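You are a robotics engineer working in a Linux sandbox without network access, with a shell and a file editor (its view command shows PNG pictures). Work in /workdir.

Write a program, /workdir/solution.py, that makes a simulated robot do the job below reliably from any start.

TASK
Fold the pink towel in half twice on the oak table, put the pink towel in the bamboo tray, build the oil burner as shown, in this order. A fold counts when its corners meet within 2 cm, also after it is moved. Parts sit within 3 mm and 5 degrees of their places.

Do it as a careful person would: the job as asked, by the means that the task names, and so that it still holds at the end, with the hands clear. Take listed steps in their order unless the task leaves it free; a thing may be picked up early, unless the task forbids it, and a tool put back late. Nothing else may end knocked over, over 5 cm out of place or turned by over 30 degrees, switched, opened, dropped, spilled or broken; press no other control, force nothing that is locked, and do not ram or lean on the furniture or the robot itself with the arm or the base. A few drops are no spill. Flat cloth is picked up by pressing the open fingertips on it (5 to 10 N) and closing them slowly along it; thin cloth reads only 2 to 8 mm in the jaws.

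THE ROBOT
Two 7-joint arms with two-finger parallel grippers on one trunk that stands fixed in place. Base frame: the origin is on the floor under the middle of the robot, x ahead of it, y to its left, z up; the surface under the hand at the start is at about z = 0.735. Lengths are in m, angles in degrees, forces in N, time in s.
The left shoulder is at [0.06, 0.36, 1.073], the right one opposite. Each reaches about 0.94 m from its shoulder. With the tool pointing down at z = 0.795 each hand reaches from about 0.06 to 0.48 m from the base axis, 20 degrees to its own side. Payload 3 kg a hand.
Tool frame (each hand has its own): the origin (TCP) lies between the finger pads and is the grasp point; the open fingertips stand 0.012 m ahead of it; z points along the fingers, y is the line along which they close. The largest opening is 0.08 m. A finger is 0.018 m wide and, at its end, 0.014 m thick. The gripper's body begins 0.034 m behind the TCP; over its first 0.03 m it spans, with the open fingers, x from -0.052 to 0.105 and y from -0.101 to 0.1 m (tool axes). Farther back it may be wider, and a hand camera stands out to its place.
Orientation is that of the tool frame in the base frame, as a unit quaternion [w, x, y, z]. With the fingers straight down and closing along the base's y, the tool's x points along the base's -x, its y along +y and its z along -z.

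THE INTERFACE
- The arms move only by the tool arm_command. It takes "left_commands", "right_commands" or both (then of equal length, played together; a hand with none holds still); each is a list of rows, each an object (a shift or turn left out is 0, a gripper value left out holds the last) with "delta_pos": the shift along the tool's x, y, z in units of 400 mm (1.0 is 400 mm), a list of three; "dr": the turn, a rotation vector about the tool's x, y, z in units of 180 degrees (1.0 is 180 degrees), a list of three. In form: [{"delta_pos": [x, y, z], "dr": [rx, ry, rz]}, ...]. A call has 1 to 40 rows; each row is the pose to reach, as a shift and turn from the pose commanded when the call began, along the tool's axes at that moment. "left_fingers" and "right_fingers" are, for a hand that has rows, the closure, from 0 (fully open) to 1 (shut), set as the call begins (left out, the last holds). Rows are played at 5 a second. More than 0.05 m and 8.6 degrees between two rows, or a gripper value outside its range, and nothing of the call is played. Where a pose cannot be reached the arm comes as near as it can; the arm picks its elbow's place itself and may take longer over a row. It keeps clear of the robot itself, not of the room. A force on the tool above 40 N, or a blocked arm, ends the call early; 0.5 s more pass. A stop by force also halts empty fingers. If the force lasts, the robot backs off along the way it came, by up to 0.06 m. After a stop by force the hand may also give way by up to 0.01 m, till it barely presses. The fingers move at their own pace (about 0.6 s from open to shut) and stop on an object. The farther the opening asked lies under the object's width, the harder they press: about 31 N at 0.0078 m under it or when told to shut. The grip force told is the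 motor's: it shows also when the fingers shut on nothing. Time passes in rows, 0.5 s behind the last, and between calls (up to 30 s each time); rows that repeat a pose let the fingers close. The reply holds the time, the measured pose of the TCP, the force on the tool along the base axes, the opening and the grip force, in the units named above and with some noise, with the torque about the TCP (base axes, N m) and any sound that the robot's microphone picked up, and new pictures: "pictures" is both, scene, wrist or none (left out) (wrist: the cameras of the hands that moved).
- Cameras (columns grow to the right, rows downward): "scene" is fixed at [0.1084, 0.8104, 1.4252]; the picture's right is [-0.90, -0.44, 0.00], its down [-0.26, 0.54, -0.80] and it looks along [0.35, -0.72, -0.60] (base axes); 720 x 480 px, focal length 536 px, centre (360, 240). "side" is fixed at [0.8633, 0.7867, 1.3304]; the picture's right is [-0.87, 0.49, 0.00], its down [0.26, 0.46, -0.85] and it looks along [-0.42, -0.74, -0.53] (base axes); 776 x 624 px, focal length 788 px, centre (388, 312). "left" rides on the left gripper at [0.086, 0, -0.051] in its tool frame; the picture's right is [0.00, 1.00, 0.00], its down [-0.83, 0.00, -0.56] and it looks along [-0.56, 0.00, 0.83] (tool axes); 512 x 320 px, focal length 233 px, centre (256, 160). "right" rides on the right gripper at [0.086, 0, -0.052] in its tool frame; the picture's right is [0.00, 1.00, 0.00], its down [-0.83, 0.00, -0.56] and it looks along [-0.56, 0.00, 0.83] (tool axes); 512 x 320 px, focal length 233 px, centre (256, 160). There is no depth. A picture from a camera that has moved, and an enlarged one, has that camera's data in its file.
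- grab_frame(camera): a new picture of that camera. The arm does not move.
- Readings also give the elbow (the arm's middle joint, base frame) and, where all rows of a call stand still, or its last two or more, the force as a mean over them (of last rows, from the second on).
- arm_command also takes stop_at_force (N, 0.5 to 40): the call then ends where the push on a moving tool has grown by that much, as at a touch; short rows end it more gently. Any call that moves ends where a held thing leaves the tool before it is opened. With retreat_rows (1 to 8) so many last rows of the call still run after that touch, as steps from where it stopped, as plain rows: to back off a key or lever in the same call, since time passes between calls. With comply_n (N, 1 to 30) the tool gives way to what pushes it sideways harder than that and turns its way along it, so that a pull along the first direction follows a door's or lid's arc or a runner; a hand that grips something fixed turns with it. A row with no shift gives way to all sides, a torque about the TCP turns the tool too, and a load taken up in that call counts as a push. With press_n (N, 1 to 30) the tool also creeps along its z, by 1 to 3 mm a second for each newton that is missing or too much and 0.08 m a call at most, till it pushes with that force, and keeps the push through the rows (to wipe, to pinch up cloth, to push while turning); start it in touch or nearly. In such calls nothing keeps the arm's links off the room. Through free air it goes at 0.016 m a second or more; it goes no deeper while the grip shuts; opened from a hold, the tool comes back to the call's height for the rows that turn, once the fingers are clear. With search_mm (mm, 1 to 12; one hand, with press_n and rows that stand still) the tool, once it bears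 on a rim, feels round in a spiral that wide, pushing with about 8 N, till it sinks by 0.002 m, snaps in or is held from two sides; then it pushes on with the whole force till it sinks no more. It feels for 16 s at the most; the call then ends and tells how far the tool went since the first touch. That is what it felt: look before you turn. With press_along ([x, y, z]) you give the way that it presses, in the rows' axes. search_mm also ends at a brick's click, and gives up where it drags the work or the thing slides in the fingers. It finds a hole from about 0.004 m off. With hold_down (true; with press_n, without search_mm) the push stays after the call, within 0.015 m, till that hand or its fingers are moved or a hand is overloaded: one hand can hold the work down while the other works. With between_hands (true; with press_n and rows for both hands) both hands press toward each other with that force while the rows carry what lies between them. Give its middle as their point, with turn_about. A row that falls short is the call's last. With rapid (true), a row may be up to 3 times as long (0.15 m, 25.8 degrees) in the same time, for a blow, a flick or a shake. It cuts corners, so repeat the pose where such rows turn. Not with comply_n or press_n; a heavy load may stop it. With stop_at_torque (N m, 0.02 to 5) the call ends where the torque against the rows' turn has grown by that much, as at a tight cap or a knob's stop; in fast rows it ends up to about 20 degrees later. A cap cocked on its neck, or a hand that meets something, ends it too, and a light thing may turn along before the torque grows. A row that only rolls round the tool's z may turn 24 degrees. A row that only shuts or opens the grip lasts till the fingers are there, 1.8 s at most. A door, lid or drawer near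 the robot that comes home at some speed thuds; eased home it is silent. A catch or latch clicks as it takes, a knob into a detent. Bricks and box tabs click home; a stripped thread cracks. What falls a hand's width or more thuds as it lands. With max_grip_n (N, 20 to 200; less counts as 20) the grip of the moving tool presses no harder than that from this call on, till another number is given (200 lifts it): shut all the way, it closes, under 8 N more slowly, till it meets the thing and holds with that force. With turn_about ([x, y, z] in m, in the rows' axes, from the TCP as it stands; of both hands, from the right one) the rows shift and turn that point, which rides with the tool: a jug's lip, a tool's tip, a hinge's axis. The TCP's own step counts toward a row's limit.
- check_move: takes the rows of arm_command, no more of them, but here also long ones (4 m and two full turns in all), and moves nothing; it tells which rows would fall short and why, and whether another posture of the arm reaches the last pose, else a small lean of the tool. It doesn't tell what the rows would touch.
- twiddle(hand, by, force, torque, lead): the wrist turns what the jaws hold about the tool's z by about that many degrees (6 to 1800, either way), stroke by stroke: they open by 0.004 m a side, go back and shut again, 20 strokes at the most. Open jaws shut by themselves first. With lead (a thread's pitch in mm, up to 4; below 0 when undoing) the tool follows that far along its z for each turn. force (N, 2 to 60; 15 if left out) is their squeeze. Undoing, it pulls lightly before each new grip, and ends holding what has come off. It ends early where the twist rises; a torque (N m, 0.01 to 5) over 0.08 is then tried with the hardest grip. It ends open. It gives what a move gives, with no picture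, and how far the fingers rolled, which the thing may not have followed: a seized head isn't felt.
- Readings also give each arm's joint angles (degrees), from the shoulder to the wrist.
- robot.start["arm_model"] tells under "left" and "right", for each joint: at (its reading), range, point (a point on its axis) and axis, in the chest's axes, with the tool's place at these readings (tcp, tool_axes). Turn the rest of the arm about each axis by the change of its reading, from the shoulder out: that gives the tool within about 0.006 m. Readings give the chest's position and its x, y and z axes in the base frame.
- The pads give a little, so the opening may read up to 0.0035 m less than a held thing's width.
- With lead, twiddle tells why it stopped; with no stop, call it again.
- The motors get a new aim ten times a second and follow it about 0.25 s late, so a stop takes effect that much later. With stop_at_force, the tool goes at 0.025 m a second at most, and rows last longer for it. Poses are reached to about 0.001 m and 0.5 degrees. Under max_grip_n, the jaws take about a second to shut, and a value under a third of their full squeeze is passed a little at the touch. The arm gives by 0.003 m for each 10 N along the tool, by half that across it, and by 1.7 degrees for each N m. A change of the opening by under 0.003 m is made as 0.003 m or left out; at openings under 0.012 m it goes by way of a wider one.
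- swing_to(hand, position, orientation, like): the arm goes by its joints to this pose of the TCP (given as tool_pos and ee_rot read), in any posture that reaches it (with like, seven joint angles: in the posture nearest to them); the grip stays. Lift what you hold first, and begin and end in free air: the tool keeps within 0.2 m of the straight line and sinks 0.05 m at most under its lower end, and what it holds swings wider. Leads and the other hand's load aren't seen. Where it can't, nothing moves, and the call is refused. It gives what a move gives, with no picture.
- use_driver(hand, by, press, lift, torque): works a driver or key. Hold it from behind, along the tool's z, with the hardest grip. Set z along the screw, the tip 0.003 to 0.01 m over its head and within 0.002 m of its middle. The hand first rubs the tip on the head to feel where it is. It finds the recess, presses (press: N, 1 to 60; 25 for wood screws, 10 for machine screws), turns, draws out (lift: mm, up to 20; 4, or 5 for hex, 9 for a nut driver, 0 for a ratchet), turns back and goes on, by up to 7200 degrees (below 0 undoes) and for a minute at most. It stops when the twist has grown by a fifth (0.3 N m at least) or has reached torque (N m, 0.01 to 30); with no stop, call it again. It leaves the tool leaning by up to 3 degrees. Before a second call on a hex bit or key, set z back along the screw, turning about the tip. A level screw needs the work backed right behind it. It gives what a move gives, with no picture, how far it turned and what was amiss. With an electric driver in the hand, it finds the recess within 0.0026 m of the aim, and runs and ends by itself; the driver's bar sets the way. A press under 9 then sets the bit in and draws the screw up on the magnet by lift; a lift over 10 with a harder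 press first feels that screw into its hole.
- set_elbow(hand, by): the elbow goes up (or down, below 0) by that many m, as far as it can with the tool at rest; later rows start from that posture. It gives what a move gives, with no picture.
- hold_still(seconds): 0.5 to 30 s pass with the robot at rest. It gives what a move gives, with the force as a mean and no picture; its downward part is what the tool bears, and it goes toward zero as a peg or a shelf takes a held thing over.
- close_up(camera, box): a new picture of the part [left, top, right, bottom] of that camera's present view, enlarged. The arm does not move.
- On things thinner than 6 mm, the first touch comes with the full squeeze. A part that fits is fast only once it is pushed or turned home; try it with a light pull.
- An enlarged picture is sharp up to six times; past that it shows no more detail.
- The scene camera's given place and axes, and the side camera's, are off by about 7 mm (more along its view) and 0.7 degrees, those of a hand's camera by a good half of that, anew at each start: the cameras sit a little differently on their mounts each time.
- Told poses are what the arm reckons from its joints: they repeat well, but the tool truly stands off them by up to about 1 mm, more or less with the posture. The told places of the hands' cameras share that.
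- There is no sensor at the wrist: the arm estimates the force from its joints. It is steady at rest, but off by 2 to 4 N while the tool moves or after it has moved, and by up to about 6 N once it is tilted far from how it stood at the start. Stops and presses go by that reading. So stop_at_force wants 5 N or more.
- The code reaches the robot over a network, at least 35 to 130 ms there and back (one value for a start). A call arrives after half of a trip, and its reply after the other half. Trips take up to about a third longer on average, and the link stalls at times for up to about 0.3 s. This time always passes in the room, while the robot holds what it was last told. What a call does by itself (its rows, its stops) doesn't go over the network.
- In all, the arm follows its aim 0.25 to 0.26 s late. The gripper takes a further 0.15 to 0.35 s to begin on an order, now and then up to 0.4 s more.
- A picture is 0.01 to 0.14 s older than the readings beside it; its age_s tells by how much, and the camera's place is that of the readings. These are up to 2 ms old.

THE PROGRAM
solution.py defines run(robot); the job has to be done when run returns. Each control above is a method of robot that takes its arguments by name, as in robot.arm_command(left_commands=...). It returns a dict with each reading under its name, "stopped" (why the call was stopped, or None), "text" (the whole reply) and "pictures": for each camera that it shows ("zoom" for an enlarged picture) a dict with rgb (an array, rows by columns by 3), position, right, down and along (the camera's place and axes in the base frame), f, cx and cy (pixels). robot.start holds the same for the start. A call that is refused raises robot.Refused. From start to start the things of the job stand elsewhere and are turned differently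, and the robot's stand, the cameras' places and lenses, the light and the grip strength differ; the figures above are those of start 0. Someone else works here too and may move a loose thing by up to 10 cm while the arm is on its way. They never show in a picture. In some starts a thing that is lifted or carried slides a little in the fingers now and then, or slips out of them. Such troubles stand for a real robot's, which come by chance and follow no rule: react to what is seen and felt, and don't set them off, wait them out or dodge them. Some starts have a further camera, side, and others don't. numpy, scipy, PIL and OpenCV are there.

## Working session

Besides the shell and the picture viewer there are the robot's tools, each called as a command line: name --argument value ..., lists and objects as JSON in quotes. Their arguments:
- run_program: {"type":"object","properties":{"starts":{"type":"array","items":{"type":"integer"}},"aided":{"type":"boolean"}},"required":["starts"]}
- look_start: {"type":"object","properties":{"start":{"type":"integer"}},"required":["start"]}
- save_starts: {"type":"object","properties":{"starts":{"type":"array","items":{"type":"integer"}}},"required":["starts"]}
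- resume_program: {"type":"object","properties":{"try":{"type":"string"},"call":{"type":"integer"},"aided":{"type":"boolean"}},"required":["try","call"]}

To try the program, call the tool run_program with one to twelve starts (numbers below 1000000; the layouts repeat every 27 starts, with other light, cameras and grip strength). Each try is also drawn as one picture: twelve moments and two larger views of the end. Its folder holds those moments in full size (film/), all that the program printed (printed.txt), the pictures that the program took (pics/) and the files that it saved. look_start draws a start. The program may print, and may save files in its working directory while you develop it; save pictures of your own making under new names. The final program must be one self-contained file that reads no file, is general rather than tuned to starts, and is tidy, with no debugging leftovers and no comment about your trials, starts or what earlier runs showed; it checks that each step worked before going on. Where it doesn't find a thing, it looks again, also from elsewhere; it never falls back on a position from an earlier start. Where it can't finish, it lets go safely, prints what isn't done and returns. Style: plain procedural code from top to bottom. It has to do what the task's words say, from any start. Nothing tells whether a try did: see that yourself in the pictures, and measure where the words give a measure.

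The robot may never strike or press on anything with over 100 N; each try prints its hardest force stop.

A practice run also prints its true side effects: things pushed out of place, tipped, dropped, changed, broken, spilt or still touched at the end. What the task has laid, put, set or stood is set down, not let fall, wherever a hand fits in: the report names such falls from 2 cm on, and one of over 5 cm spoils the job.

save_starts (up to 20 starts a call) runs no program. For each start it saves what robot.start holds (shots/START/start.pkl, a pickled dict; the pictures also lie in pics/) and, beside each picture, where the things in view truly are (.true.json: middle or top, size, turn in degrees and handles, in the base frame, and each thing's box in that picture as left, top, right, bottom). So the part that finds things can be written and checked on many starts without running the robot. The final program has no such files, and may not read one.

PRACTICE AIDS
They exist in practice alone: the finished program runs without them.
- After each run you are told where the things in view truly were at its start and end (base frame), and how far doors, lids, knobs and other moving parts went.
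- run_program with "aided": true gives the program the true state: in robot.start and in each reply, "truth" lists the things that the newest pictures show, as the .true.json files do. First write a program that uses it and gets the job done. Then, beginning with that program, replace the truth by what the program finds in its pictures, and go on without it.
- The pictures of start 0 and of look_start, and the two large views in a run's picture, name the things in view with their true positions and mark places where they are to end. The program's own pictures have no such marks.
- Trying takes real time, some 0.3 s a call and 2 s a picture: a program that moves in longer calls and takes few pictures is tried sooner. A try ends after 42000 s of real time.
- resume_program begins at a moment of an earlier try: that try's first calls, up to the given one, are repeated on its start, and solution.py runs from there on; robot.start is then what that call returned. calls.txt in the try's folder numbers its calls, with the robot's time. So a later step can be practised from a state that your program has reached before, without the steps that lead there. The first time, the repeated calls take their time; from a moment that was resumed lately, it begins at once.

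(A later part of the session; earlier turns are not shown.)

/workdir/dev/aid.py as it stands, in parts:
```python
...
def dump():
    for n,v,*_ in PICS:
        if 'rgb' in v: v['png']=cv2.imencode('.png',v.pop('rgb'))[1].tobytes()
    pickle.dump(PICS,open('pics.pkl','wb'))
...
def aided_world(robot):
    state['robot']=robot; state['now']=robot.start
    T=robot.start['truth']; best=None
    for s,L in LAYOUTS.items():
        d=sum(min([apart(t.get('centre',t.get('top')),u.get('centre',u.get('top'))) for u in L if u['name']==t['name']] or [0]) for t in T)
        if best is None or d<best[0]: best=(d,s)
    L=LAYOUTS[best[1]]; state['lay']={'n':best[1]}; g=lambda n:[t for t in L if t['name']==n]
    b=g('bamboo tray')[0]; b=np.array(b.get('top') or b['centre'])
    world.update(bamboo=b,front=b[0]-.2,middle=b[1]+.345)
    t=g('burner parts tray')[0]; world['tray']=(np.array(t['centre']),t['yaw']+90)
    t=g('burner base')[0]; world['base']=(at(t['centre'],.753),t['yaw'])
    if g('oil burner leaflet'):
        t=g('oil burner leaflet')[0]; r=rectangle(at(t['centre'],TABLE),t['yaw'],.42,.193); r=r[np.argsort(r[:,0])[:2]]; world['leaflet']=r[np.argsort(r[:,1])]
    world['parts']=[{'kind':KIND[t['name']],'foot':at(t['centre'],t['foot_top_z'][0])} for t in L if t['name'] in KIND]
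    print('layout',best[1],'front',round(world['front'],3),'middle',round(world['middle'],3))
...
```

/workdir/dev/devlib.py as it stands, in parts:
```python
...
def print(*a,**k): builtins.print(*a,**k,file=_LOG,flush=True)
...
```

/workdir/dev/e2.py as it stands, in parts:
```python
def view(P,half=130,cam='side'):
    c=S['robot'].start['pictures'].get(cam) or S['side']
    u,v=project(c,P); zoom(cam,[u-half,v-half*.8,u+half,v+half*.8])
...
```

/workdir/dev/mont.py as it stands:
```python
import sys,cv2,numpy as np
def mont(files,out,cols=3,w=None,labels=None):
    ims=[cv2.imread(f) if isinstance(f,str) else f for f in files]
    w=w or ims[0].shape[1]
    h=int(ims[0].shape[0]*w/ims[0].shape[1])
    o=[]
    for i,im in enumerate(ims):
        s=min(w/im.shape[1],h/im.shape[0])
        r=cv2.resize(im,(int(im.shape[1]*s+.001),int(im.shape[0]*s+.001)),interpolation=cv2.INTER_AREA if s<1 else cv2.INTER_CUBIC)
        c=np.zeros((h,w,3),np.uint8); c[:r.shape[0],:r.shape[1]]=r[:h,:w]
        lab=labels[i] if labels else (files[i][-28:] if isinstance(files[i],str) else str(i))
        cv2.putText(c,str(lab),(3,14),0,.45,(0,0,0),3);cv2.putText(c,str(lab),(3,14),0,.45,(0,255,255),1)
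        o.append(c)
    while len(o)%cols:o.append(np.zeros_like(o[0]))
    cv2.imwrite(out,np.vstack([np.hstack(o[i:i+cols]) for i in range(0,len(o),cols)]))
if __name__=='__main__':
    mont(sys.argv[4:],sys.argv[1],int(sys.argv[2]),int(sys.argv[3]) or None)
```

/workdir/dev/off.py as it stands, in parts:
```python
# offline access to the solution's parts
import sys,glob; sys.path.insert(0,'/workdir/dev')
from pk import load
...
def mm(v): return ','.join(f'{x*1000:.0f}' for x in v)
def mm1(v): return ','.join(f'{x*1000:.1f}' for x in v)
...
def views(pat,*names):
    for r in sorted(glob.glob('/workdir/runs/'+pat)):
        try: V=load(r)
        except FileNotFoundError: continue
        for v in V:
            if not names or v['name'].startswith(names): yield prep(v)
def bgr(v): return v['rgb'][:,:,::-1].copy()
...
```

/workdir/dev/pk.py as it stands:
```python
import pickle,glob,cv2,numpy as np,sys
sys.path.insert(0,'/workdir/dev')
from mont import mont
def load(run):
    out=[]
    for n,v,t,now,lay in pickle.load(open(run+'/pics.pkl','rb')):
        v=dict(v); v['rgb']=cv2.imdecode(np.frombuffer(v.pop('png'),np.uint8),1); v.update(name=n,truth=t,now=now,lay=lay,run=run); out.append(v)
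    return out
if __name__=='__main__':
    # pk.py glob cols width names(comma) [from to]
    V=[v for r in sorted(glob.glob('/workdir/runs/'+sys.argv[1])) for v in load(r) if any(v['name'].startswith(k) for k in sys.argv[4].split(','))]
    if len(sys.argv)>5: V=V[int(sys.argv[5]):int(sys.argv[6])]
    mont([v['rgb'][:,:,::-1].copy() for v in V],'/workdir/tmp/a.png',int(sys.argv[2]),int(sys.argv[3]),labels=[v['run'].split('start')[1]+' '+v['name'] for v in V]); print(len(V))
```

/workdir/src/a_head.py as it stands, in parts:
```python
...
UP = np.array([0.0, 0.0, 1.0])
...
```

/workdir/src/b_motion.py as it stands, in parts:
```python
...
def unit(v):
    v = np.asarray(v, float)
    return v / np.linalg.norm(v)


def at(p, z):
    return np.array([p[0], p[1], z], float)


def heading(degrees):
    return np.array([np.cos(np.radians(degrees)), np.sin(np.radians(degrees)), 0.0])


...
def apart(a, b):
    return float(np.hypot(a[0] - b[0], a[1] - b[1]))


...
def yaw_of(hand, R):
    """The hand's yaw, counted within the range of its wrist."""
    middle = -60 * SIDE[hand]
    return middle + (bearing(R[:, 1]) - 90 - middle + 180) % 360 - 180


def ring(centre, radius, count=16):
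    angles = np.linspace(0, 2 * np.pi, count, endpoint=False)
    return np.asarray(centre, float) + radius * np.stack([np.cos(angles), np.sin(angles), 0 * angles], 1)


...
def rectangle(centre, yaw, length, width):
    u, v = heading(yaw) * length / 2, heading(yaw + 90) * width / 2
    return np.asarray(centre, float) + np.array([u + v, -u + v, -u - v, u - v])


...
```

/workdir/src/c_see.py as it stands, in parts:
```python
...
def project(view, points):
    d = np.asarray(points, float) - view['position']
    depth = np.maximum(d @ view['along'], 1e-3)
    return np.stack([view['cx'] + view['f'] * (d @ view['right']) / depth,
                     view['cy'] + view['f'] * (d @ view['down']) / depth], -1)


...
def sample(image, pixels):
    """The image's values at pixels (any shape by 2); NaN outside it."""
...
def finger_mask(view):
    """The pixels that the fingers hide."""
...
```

```bash
cd /workdir; python3 - <<'E'
import sys,pickle; sys.path.insert(0,'dev')
from off import *
V=list(views('017_start3'))
for v in V[::4]:
    p,R=v['tool']; print(v['name'],v['hand'],mm1(R.T@(v['position']-p)),np.round(R.T@v['along'],4),mm(p),round(yaw_of(v['hand'],R)))
ims=[];labs=[]
for s in range(12):
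    V=[v for v in views(f'017_start{s}','parts')]
    ims.append(bgr(V[0])); labs.append(str(s))
mont(ims,'tmp/a.png',3,512,labels=labs)
E
sed -n 1,60p dev/b1.py | cut -c1-220 | grep -n "parts'" 
```

```text
survey left 86.2,1.1,-51.5 [-5.629e-01  6.000e-04  8.265e-01] 500,299,1120 0
parts left 85.7,0.7,-51.2 [-0.5621  0.0022  0.8271] 639,380,1040 0
pre tealight left 86.8,1.0,-51.3 [-0.5631  0.0012  0.8265] 620,436,813 -10
after tealight left 86.9,0.6,-50.6 [-5.632e-01  5.000e-04  8.263e-01] 768,254,824 -40
over chimney left 87.1,0.4,-50.9 [-0.5629  0.0024  0.8265] 769,252,836 -40
held dish left 87.3,-0.1,-50.9 [-0.5606  0.      0.8281] 561,133,784 -100
at bottle left 87.1,1.0,-51.4 [-0.5621  0.001   0.8271] 709,485,792 -40
pre bottle left 86.1,1.0,-51.0 [-5.634e-01  6.000e-04  8.261e-01] 524,522,854 10
after bottle left 85.4,1.0,-51.2 [-5.630e-01 -5.000e-04  8.265e-01] 811,287,859 40
32:        call('hold_still',seconds=2); travel({h:(at(pose(h)[0],1.0),down(0,25))},.95,{h:.08}); grab(h,'lost '+k); print('  LOST',[tp(t) for t in truth() if KIND.get(t['name'])==k]); world['parts']=[x for x in world['part
50:        travel({'left':(np.array([min(f+x,.64),m+y,1.04]),down(0,30))},1.04,rest=2); grab('left','parts')
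53:        part=[p for p in world['parts'] if p['kind']==k and not any(p is x for x in done)]
```

View /workdir/tmp/a.png

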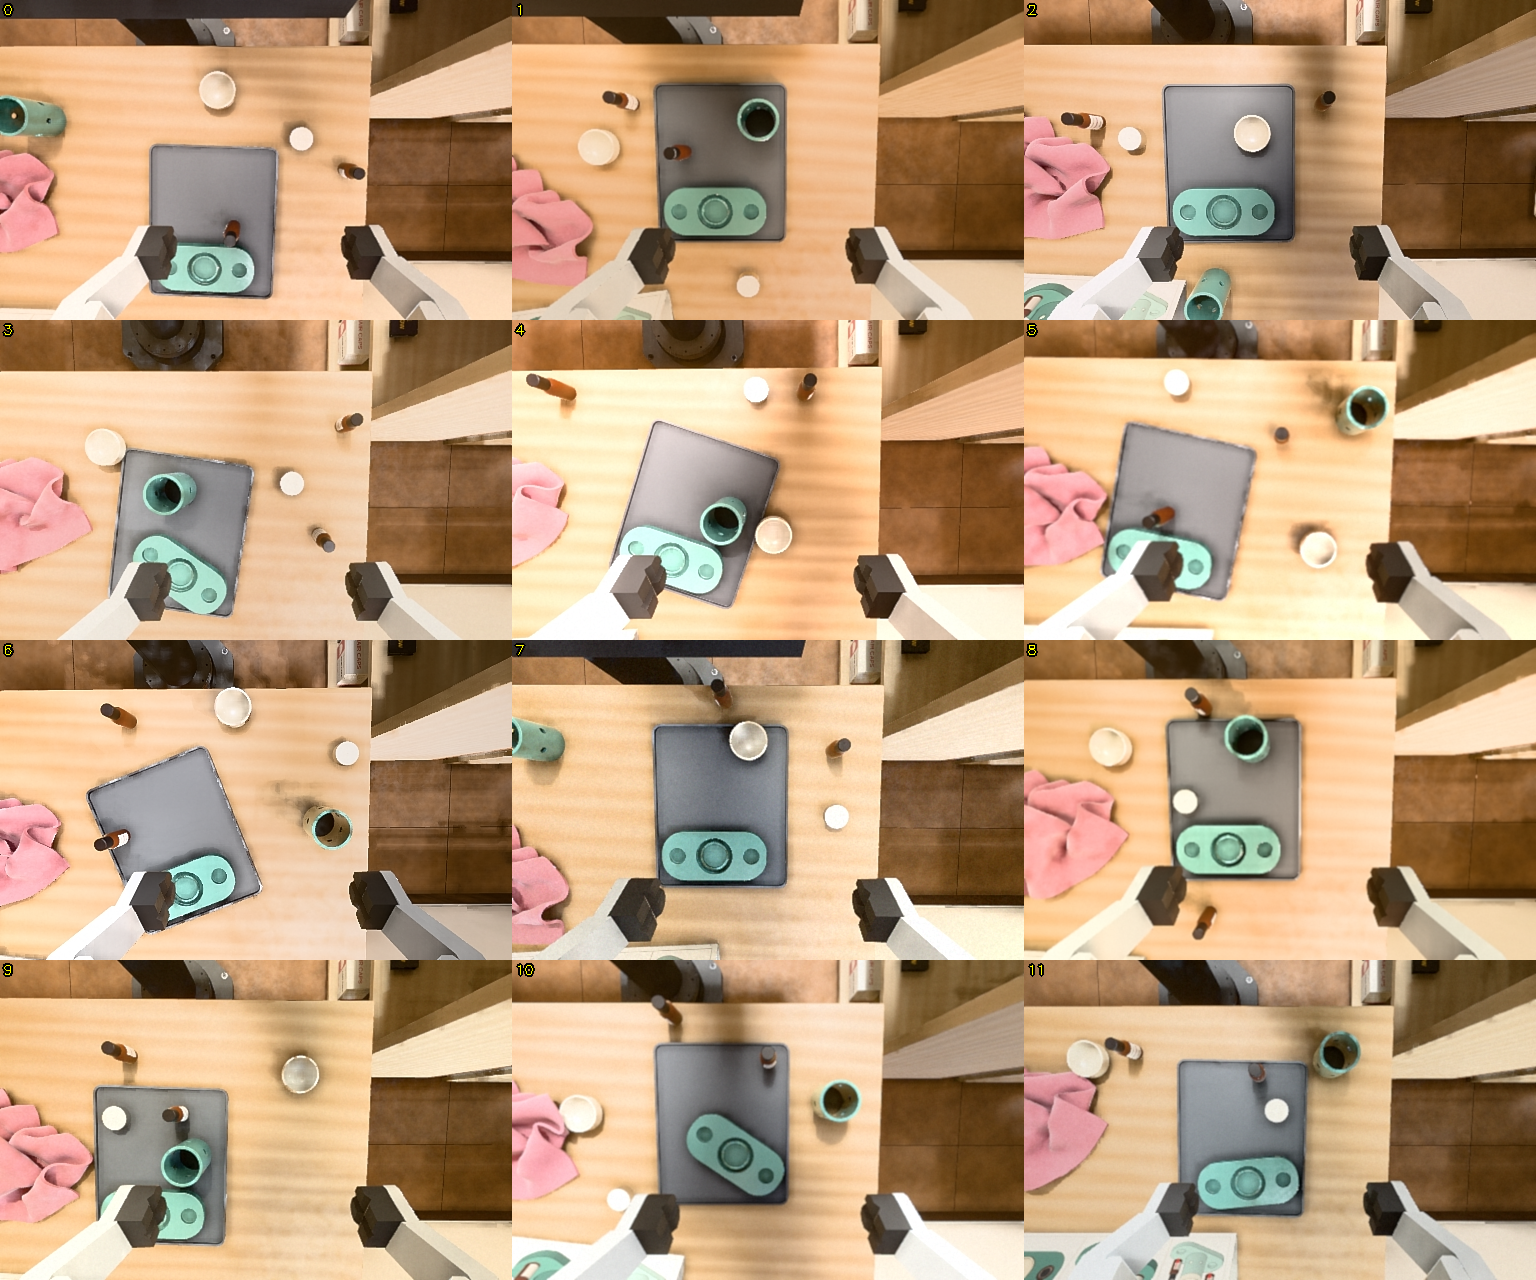

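```bash
cd /workdir; cat > src/d_fit.py <<'E'
# ---------------------------------------------------------------- fitting shapes to edges

def channel(view, weights):
    """A mix of the colours, smoothed a little."""
    return cv2.GaussianBlur(view['rgb'].astype(np.float32) @ np.array(weights, np.float32), (0, 0), 0.6)


def circle(centre, radius, count=40):
    """Points of a level circle and the way out of it at each; a radius under 0 makes it a hole."""
    out = ring((0, 0, 0), 1, count)
    return centre + abs(radius) * out, np.sign(radius) * out


def joined(*curves):
    return tuple(np.concatenate(part) for part in zip(*curves))


def edge_normals(view, points, out):
    """The pixels of a level outline and the unit vectors that cross it outward."""
    pixels = project(view, points)
    tangent = project(view, points + 1e-4 * np.cross(UP, out)) - pixels
    normal = np.stack([-tangent[:, 1], tangent[:, 0]], 1)
    return pixels, normal / np.linalg.norm(normal, axis=1, keepdims=True)


def find_edges(image, pixels, normal, reach):
    """Along each normal, how far off the steepest fall of the image lies and how steep it is."""
    steps = np.arange(-reach - 1, reach + 1.01, 0.5)
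    profile = sample(image, pixels[:, None] + steps[:, None] * normal[:, None])
    fall = np.nan_to_num(profile[:, :-2] - profile[:, 2:], nan=-1)
    best = 1 + np.argmax((fall * np.exp(-0.5 * (steps[1:-1] / reach) ** 2))[:, 1:-1], 1)
    a, b, c = (fall[np.arange(len(best)), best + k] for k in (-1, 0, 1))
    return steps[1:-1][best] + np.clip(0.25 * (a - c) / np.minimum(a - 2 * b + c, -1e-6), -0.5, 0.5), b


def fit_edges(image, shape, start, reaches, hidden=None, steep=5):
    """Fit shape(parameters) -> (pixels, normals) to where the image falls outward.

    Returns the parameters and the share of the outline that lies on such an edge."""
    parameters = np.array(start, float)
    for reach in reaches:
        pixels, normal = shape(parameters)
        offset, fall = find_edges(image, pixels, normal, reach)
        seen = sample(np.zeros_like(image) if hidden is None else hidden.astype(np.float32), pixels) < 0.5
        weight = np.sqrt(np.clip(fall / steep / 2, 0, 1)) * seen
        target = pixels + offset[:, None] * normal
        parameters = optimize.least_squares(lambda x: weight * ((shape(x)[0] - target) * normal).sum(1), parameters,
                                            loss='cauchy', f_scale=reach / 4, x_scale='jac').x
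    miss = np.abs(((shape(parameters)[0] - target) * normal).sum(1))
    return parameters, float((seen & (fall > steep) & (miss < reach / 2)).sum() / max(seen.sum(), len(seen) / 2))


def base_edges(centre, yaw):
    u, v = heading(yaw), heading(yaw + 90)
    out = np.array([heading(yaw + angle) for angle in np.linspace(-90, 90, 24)] + [v] * 12)
    rim = np.concatenate([0.045 * u + 0.04 * out[:24], np.linspace(0.042, -0.042, 12)[:, None] * u + 0.04 * v])
    return joined((centre + rim, out), (centre - rim, -out), circle(centre, -0.02975),
                  circle(centre + 0.06 * u, -0.01325, 24), circle(centre - 0.06 * u, -0.01325, 24))
E
cat > dev/t2.py <<'E'
import sys; sys.path.insert(0,'/workdir/dev')
from off import *
NOM=np.array([.086,0,-.0515]); AL=unit([-.5623,0,.8269]); AX=np.array([[0,1,0],np.cross(AL,[0,1,0]),AL])
def cam(v,x,mode):
    p,R=v['tool']; w=dict(v); dR=Rotation.from_rotvec(x[3:6]).as_matrix()
    if mode=='tool':
        w['position']=p+R@(NOM+x[:3]); w['right'],w['down'],w['along']=(R@dR@a for a in AX)
    else:
        w['position']=v['position']+R@x[:3]; w['right'],w['down'],w['along']=(R@dR@R.T@v[k] for k in('right','down','along'))
    return w
out={}
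for s in range(12):
    V=[]
    for v in views(f'017_start{s}','parts','survey','after','pre','end'):
        t=[t for t in v['truth'] if t['name']=='burner base']
        if v['hand']!='left' or not t: continue
        c=at(t[0]['centre'],.753); u=project(v,c)
        if not(30<u[0]<480 and 30<u[1]<290): continue
        im=channel(v,(0,1,0)); v['c']=c; v['yaw']=t[0]['yaw']
        hid=finger_mask(v)
        x,q=fit_edges(im,lambda x:edge_normals(v,*base_edges(x[:3],x[3])),[*c,v['yaw']],(10,6,4,3,2,2),hid)
        pix,n=edge_normals(v,*base_edges(x[:3],x[3])); off,fall=find_edges(im,pix,n,2); ok=(fall>8)&(np.abs(off)<1)&(sample(hid.astype(np.float32),pix)<.5)
        if q>.55: v.update(tg=pix+off[:,None]*n,n=n,ok=ok,q=q); V.append(v)
    keys=sorted({(tuple(v['c']),v['yaw']) for v in V})
    for mode in('tool','cam'):
        def res(x):
            r=[]
            for v in V:
                k=6+3*keys.index((tuple(v['c']),v['yaw'])); w=cam(v,x,mode)
                P=base_edges(v['c']+[x[k],x[k+1],0],v['yaw']+x[k+2])[0]
                r.append(((project(w,P)-v['tg'])*v['n']).sum(1)[v['ok']]*np.linalg.norm(v['c']-v['position'])/233*1000/np.sqrt(v['ok'].sum())*2)
            d=x[6:].reshape(-1,3); r.append((d*[1000/.6,1000/.6,1/.4]).ravel()*.5)
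            return np.concatenate(r)
        f=optimize.least_squares(res,np.zeros(6+3*len(keys)),x_scale='jac')
        print(s,mode,len(V),'t',mm1(f.x[:3]),'r',np.round(np.degrees(f.x[3:6]),2),'cost',round(f.cost/len(V),3),end=' | ')
        out[s,mode]=f.x[:6]
    print()
import pickle; pickle.dump(out,open('tmp/mounts.pkl','wb'))
E
python3 dev/t2.py
```

```text
0 tool 10 t 6.4,-0.7,-8.0 r [ 0.13 -0.43  0.27] cost 1.318 | 0 cam 10 t 5.6,-0.7,-9.7 r [ 0.18 -0.29  0.19] cost 1.132 | 
1 tool 9 t 3.2,4.4,-4.7 r [-0.05 -0.3   0.09] cost 0.961 | 1 cam 9 t 3.6,4.6,-4.8 r [-0.09 -0.26  0.08] cost 0.895 | 
2 tool 11 t 5.2,5.3,-6.6 r [-0.5  -0.49 -0.18] cost 0.825 | 2 cam 11 t 4.9,4.5,-7.5 r [-0.58 -0.25 -0.21] cost 0.803 | 
3 tool 10 t 5.6,-0.4,-0.7 r [ 0.14 -0.13  0.2 ] cost 1.022 | 3 cam 10 t 4.5,-1.2,-1.5 r [ 0.22 -0.    0.21] cost 0.936 | 
4 tool 11 t -3.4,4.8,3.6 r [0.15 0.43 0.35] cost 0.978 | 4 cam 11 t -3.2,4.7,2.5 r [0.14 0.59 0.18] cost 1.02 | 
5 tool 9 t -4.9,1.3,-0.5 r [ 0.04 -0.13 -0.38] cost 1.752 | 5 cam 9 t -5.9,2.5,-1.9 r [ 0.12 -0.15 -0.43] cost 1.667 | 
6 tool 10 t 2.6,-2.2,-3.6 r [-0.13  0.43  0.39] cost 0.987 | 6 cam 10 t 2.1,-1.1,-4.3 r [-0.11  0.32  0.41] cost 1.001 | 
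7 tool 10 t -1.8,4.3,3.3 r [ 0.22  0.2  -0.1 ] cost 1.073 | 7 cam 10 t -2.3,3.3,2.6 r [ 0.1   0.37 -0.08] cost 0.93 | 
8 tool 10 t -2.1,1.6,-1.0 r [ 0.13 -0.31 -0.13] cost 1.564 | 8 cam 10 t -1.5,2.2,-0.7 r [ 0.15 -0.41 -0.1 ] cost 1.412 | 
9 tool 9 t -4.1,-2.0,0.6 r [-0.11 -0.57 -0.29] cost 1.209 | 9 cam 9 t -5.0,-1.7,0.1 r [-0.11 -0.59 -0.24] cost 1.107 | 
10 tool 10 t 0.1,-1.5,0.9 r [-0.12 -0.11 -0.06] cost 1.271 | 10 cam 10 t -0.9,-2.9,-0.4 r [-0.15  0.02 -0.03] cost 1.278 | 
11 tool 10 t 4.2,0.4,-8.9 r [-0.11  0.18  0.38] cost 1.259 | 11 cam 10 t 4.0,0.8,-10.9 r [-0.03  0.25  0.38] cost 1.16 | 
```

```bash
cd /workdir; cat > dev/t3.py <<'E'
import sys,pickle; sys.path.insert(0,'/workdir/dev')
from off import *
exec(open('/workdir/dev/t2.py').read().split('out={}')[0].split('from off import *')[1])
M=pickle.load(open('tmp/mounts.pkl','rb')); ims=[]
for s in (1,2,3,5,7,8):
    for v in views(f'017_start{s}','after tealight'):
        t=[t for t in v['truth'] if t['name']=='burner base'][0]; w=cam(v,M[s,'cam'],'cam'); im=channel(w,(0,1,0))
        x,q=fit_edges(im,lambda x:edge_normals(w,*base_edges(at(x,.753),x[2])),[*t['centre'][:2],t['yaw']],(6,4,3,2,2),finger_mask(w))
        P,out=base_edges(at(x,.753),x[2]); pix,n=edge_normals(w,P,out); off,fall=find_edges(im,pix,n,3)
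        mmoff=off*np.linalg.norm(P-w['position'],axis=1)/233*1000; ok=(fall>8)
        print(s,mm1(x[:2]-t['centre'][:2]),round(x[2]-t['yaw'],1),round(q,2),[np.round(np.nanpercentile(np.where(ok,mmoff,np.nan)[a:b],[20,50,80]),1).tolist() for a,b in((0,24),(24,36),(72,112),(112,160))])
        I=cv2.resize(bgr(v),None,fx=3,fy=3,interpolation=cv2.INTER_CUBIC)
        for p in pix: cv2.circle(I,tuple((p*3).astype(int)),1,(0,0,255),-1)
        ims.append(I[200:960,300:1300])
mont(ims[:4],'tmp/a.png',2,800)
E
python3 dev/t3.py
```

```text
1 -0.1,0.2 0.3 0.81 [[-0.1, 0.3, 0.8], [-0.4, -0.3, -0.2], [0.0, 0.2, 0.3], [-0.2, 0.3, 0.7]]
2 0.7,-0.7 -0.1 0.87 [[-0.2, 0.3, 0.9], [-0.3, -0.1, -0.0], [-0.0, 0.1, 0.2], [-0.3, 0.0, 0.2]]
3 -0.1,-0.4 -0.2 0.86 [[0.0, 0.8, 1.3], [-0.3, -0.3, -0.1], [-0.1, 0.0, 0.3], [-0.1, 0.1, 0.2]]
5 -0.3,-0.2 -0.1 0.78 [[0.1, 0.5, 0.9], [-0.0, 0.1, 0.2], [0.3, 0.4, 0.6], [-0.3, 0.1, 0.6]]
7 0.6,-0.4 0.5 0.84 [[-0.2, 0.4, 1.1], [-0.4, -0.3, -0.2], [-0.1, 0.1, 0.3], [-0.2, 0.1, 0.5]]
8 0.2,0.1 0.2 0.81 [[-0.0, 0.5, 1.0], [-0.1, -0.0, 0.1], [0.1, 0.2, 0.5], [-0.2, 0.2, 0.6]]
```

View /workdir/tmp/a.png

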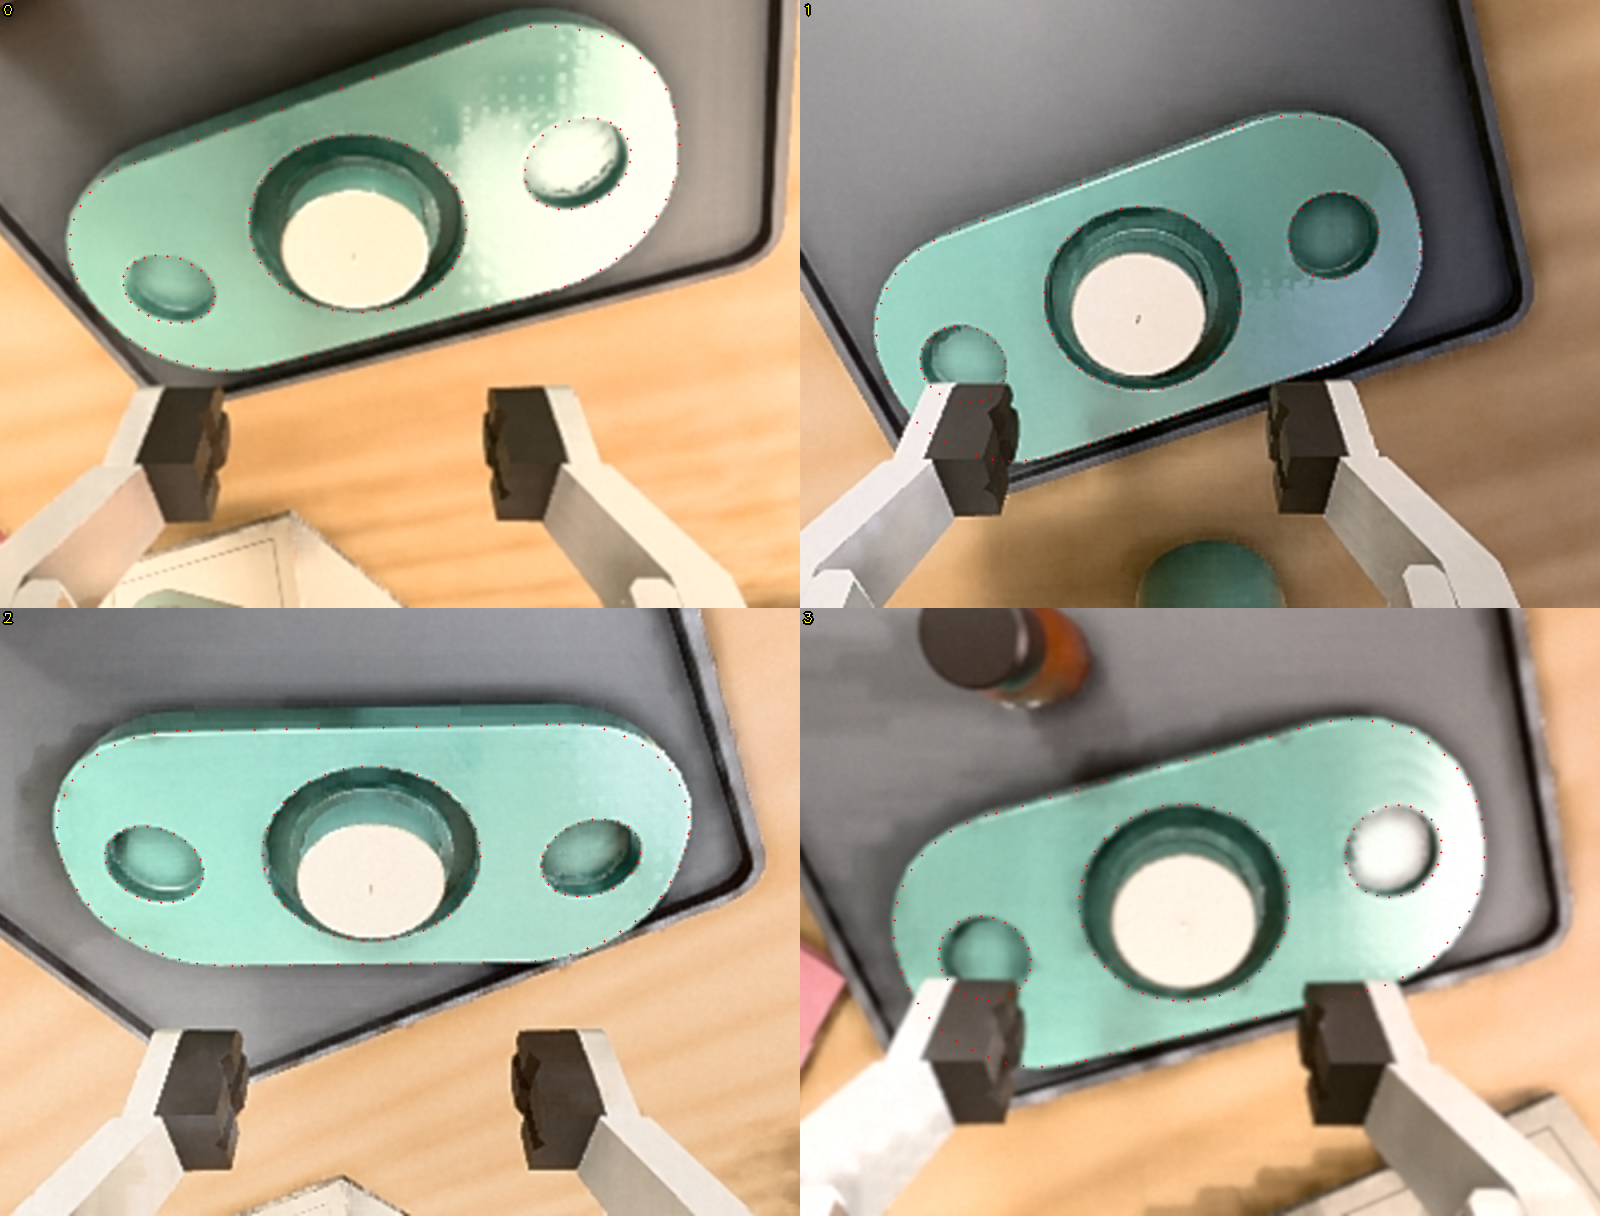

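```bash
cd /workdir; python3 - <<'E'
s=open('src/d_fit.py').read()
a=s.index('def circle'); b=s.index('def find_edges')
s=s[:a]+'''def circle(centre, radius, count=40):
    """Points of a level circle and its direction at each; a radius under 0 makes it a hole."""
    out = ring((0, 0, 0), 1, count)
    return centre + abs(radius) * out, np.sign(radius) * np.cross(UP, out)


def line(a, b, count=12):
    return np.linspace(a, b, count), np.tile(unit(np.subtract(b, a)), (count, 1))


def joined(*curves):
    return tuple(np.concatenate(part) for part in zip(*curves))


def rounded(centre, yaw, length, width, radius):
    """The outline of a level rectangle with round corners."""
    corners, curves = rectangle(centre, yaw, length - 2 * radius, width - 2 * radius), []
    for k in range(4):
        out = np.array([heading(yaw + 90 * k + angle) for angle in np.linspace(0, 90, 2 + int(radius / 0.004))])
        a, b = corners[k], corners[(k + 1) % 4]
        curves += [(a + radius * out, np.cross(UP, out)),
                   line(a + radius * out[-1], b + radius * out[-1], int(apart(a, b) / 0.007))]
    return joined(*curves)


def edge_normals(view, points, along):
    """The pixels of a counter-clockwise outline and the unit vectors that cross it outward."""
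    pixels = project(view, points)
    tangent = project(view, points + 1e-4 * along) - pixels
    normal = np.stack([-tangent[:, 1], tangent[:, 0]], 1)
    return pixels, normal / np.linalg.norm(normal, axis=1, keepdims=True)


'''+s[b:]
a=s.index('def base_edges')
s=s[:a]+'''def base_edges(centre, yaw):
    return joined(rounded(centre, yaw, 0.17, 0.0796, 0.0375), circle(centre, -0.0297),
                  *(circle(centre + side * 0.06 * heading(yaw), -0.0132, 24) for side in (-1, 1)))
'''
open('src/d_fit.py','w').write(s)
E
python3 dev/t2.py | cut -c1-140
cat > dev/t4.py <<'E'
import sys,pickle; sys.path.insert(0,'/workdir/dev')
from off import *
exec(open('/workdir/dev/t2.py').read().split('out={}')[0].split('from off import *')[1])
M=pickle.load(open('tmp/mounts.pkl','rb')); ims=[]
def pads(g,m):
    w,z1,z0,yo,yo2,yb=m; C=[]
    for s in (1,-1):
        Y=lambda y:s*(g/2+y)
        L=[((w,Y(.001),z1),(w,Y(.006),z1)),((w,Y(yo),z1-.002),(w,Y(yo2),z0+.001)),((w-.002,Y(yo2),z0),(-w+.002,Y(yo2),z0)),((-w,Y(.006),z0),(-w,Y(.001),z0)),((0,Y(yb),.0005),(0.002,Y(yb),.003))]
        for a,b in L: C.append(line(*((a,b) if s<0 else (b,a)),8))
    return joined(*C)
for s in range(12):
    v=[v for v in views(f'017_start{s}','parts')][0]; w=cam(v,M[s,'tool'],'tool'); p,R=v['tool']; im=-channel(w,(.33,.33,.33))
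    def shape(m):
        P,T=pads(v['gap'],m); return edge_normals(w,p+P@R.T,T@R.T)
    m,q=fit_edges(im,lambda m:shape([.009,*m]),[.012,-.006,.008,.008,-.002],(8,5,3,2,2))
    print(s,mm1(m),round(q,2)); pix,n=shape([.009,*m])
    I=cv2.resize(bgr(v),None,fx=4,fy=4,interpolation=cv2.INTER_CUBIC)
    for a,b in zip(pix,n): cv2.line(I,tuple((a*4).astype(int)),tuple((a*4+6*b).astype(int)),(0,0,255),1)
    ims.append(np.concatenate([I[840:1280,440:840],I[840:1280,1240:1640]],1))
mont(ims[:4],'tmp/a.png',2,700)
E
python3 dev/t4.py
```

```text
0 tool 11 t 6.8,-0.6,-7.9 r [ 0.15 -0.47  0.3 ] cost 0.742 | 0 cam 11 t 6.0,-0.3,-9.7 r [ 0.22 -0.31  0.24] cost 0.609 | 
1 tool 10 t 3.3,3.9,-4.9 r [-0.08 -0.3   0.05] cost 0.597 | 1 cam 10 t 3.3,4.0,-5.1 r [-0.13 -0.25  0.03] cost 0.553 | 
2 tool 11 t 5.2,5.2,-6.8 r [-0.51 -0.47 -0.19] cost 0.488 | 2 cam 11 t 4.9,4.5,-7.7 r [-0.59 -0.23 -0.22] cost 0.484 | 
3 tool 10 t 5.6,-0.4,-0.8 r [ 0.16 -0.12  0.19] cost 0.688 | 3 cam 10 t 4.5,-1.2,-1.6 r [ 0.24 -0.    0.21] cost 0.593 | 
4 tool 11 t -3.3,4.7,3.3 r [0.15 0.45 0.32] cost 0.575 | 4 cam 11 t -3.1,4.6,2.3 r [0.14 0.61 0.15] cost 0.6 | 
5 tool 10 t -5.1,1.8,-0.8 r [ 0.08 -0.11 -0.33] cost 1.034 | 5 cam 10 t -6.3,1.9,-2.2 r [ 0.11 -0.14 -0.45] cost 1.057 | 
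6 tool 11 t 2.6,-2.7,-3.7 r [-0.17  0.41  0.35] cost 0.648 | 6 cam 11 t 2.3,-1.2,-4.3 r [-0.12  0.29  0.4 ] cost 0.601 | 
7 tool 10 t -1.7,4.2,3.1 r [ 0.2   0.21 -0.1 ] cost 0.616 | 7 cam 10 t -2.2,3.2,2.3 r [ 0.08  0.37 -0.08] cost 0.482 | 
8 tool 10 t -2.1,1.4,-1.3 r [ 0.11 -0.28 -0.16] cost 1.009 | 8 cam 10 t -1.5,2.0,-1.0 r [ 0.13 -0.38 -0.12] cost 0.905 | 
9 tool 10 t -4.0,-1.7,0.5 r [-0.07 -0.55 -0.24] cost 0.63 | 9 cam 10 t -4.9,-1.2,-0.0 r [-0.06 -0.57 -0.17] cost 0.58 | 
10 tool 10 t 0.1,-1.8,0.7 r [-0.16 -0.11 -0.09] cost 0.853 | 10 cam 10 t -0.9,-3.3,-0.5 r [-0.19  0.02 -0.06] cost 0.875 | 
11 tool 10 t 4.2,0.4,-9.2 r [-0.08  0.2   0.41] cost 0.865 | 11 cam 10 t 4.1,0.8,-11.2 r [-0.01  0.26  0.4 ] cost 0.757 | 
0 9.7,-4.9,9.6,8.8,-3.6 0.9
1 9.1,-5.2,9.1,8.6,-3.3 0.76
2 9.3,-5.2,9.4,8.7,-3.6 0.89
3 8.1,-6.3,8.8,8.3,-4.0 0.99
4 10.2,-4.4,8.3,8.8,-3.5 0.71
5 9.8,-4.2,8.8,8.6,-4.3 0.97
6 9.5,-5.3,9.7,8.7,-4.2 0.81
7 9.1,-5.4,9.3,8.8,-3.5 0.88
8 9.1,-5.2,9.0,8.7,-3.9 0.9
9 9.1,-5.5,9.2,8.5,-4.1 0.88
10 9.6,-4.9,9.5,8.5,-3.6 0.65
11 9.8,-4.6,9.4,8.7,-3.6 0.81/workdir/src/d_fit.py:38: RuntimeWarning: invalid value encountered in divide
  return pixels, normal / np.linalg.norm(normal, axis=1, keepdims=True)
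```

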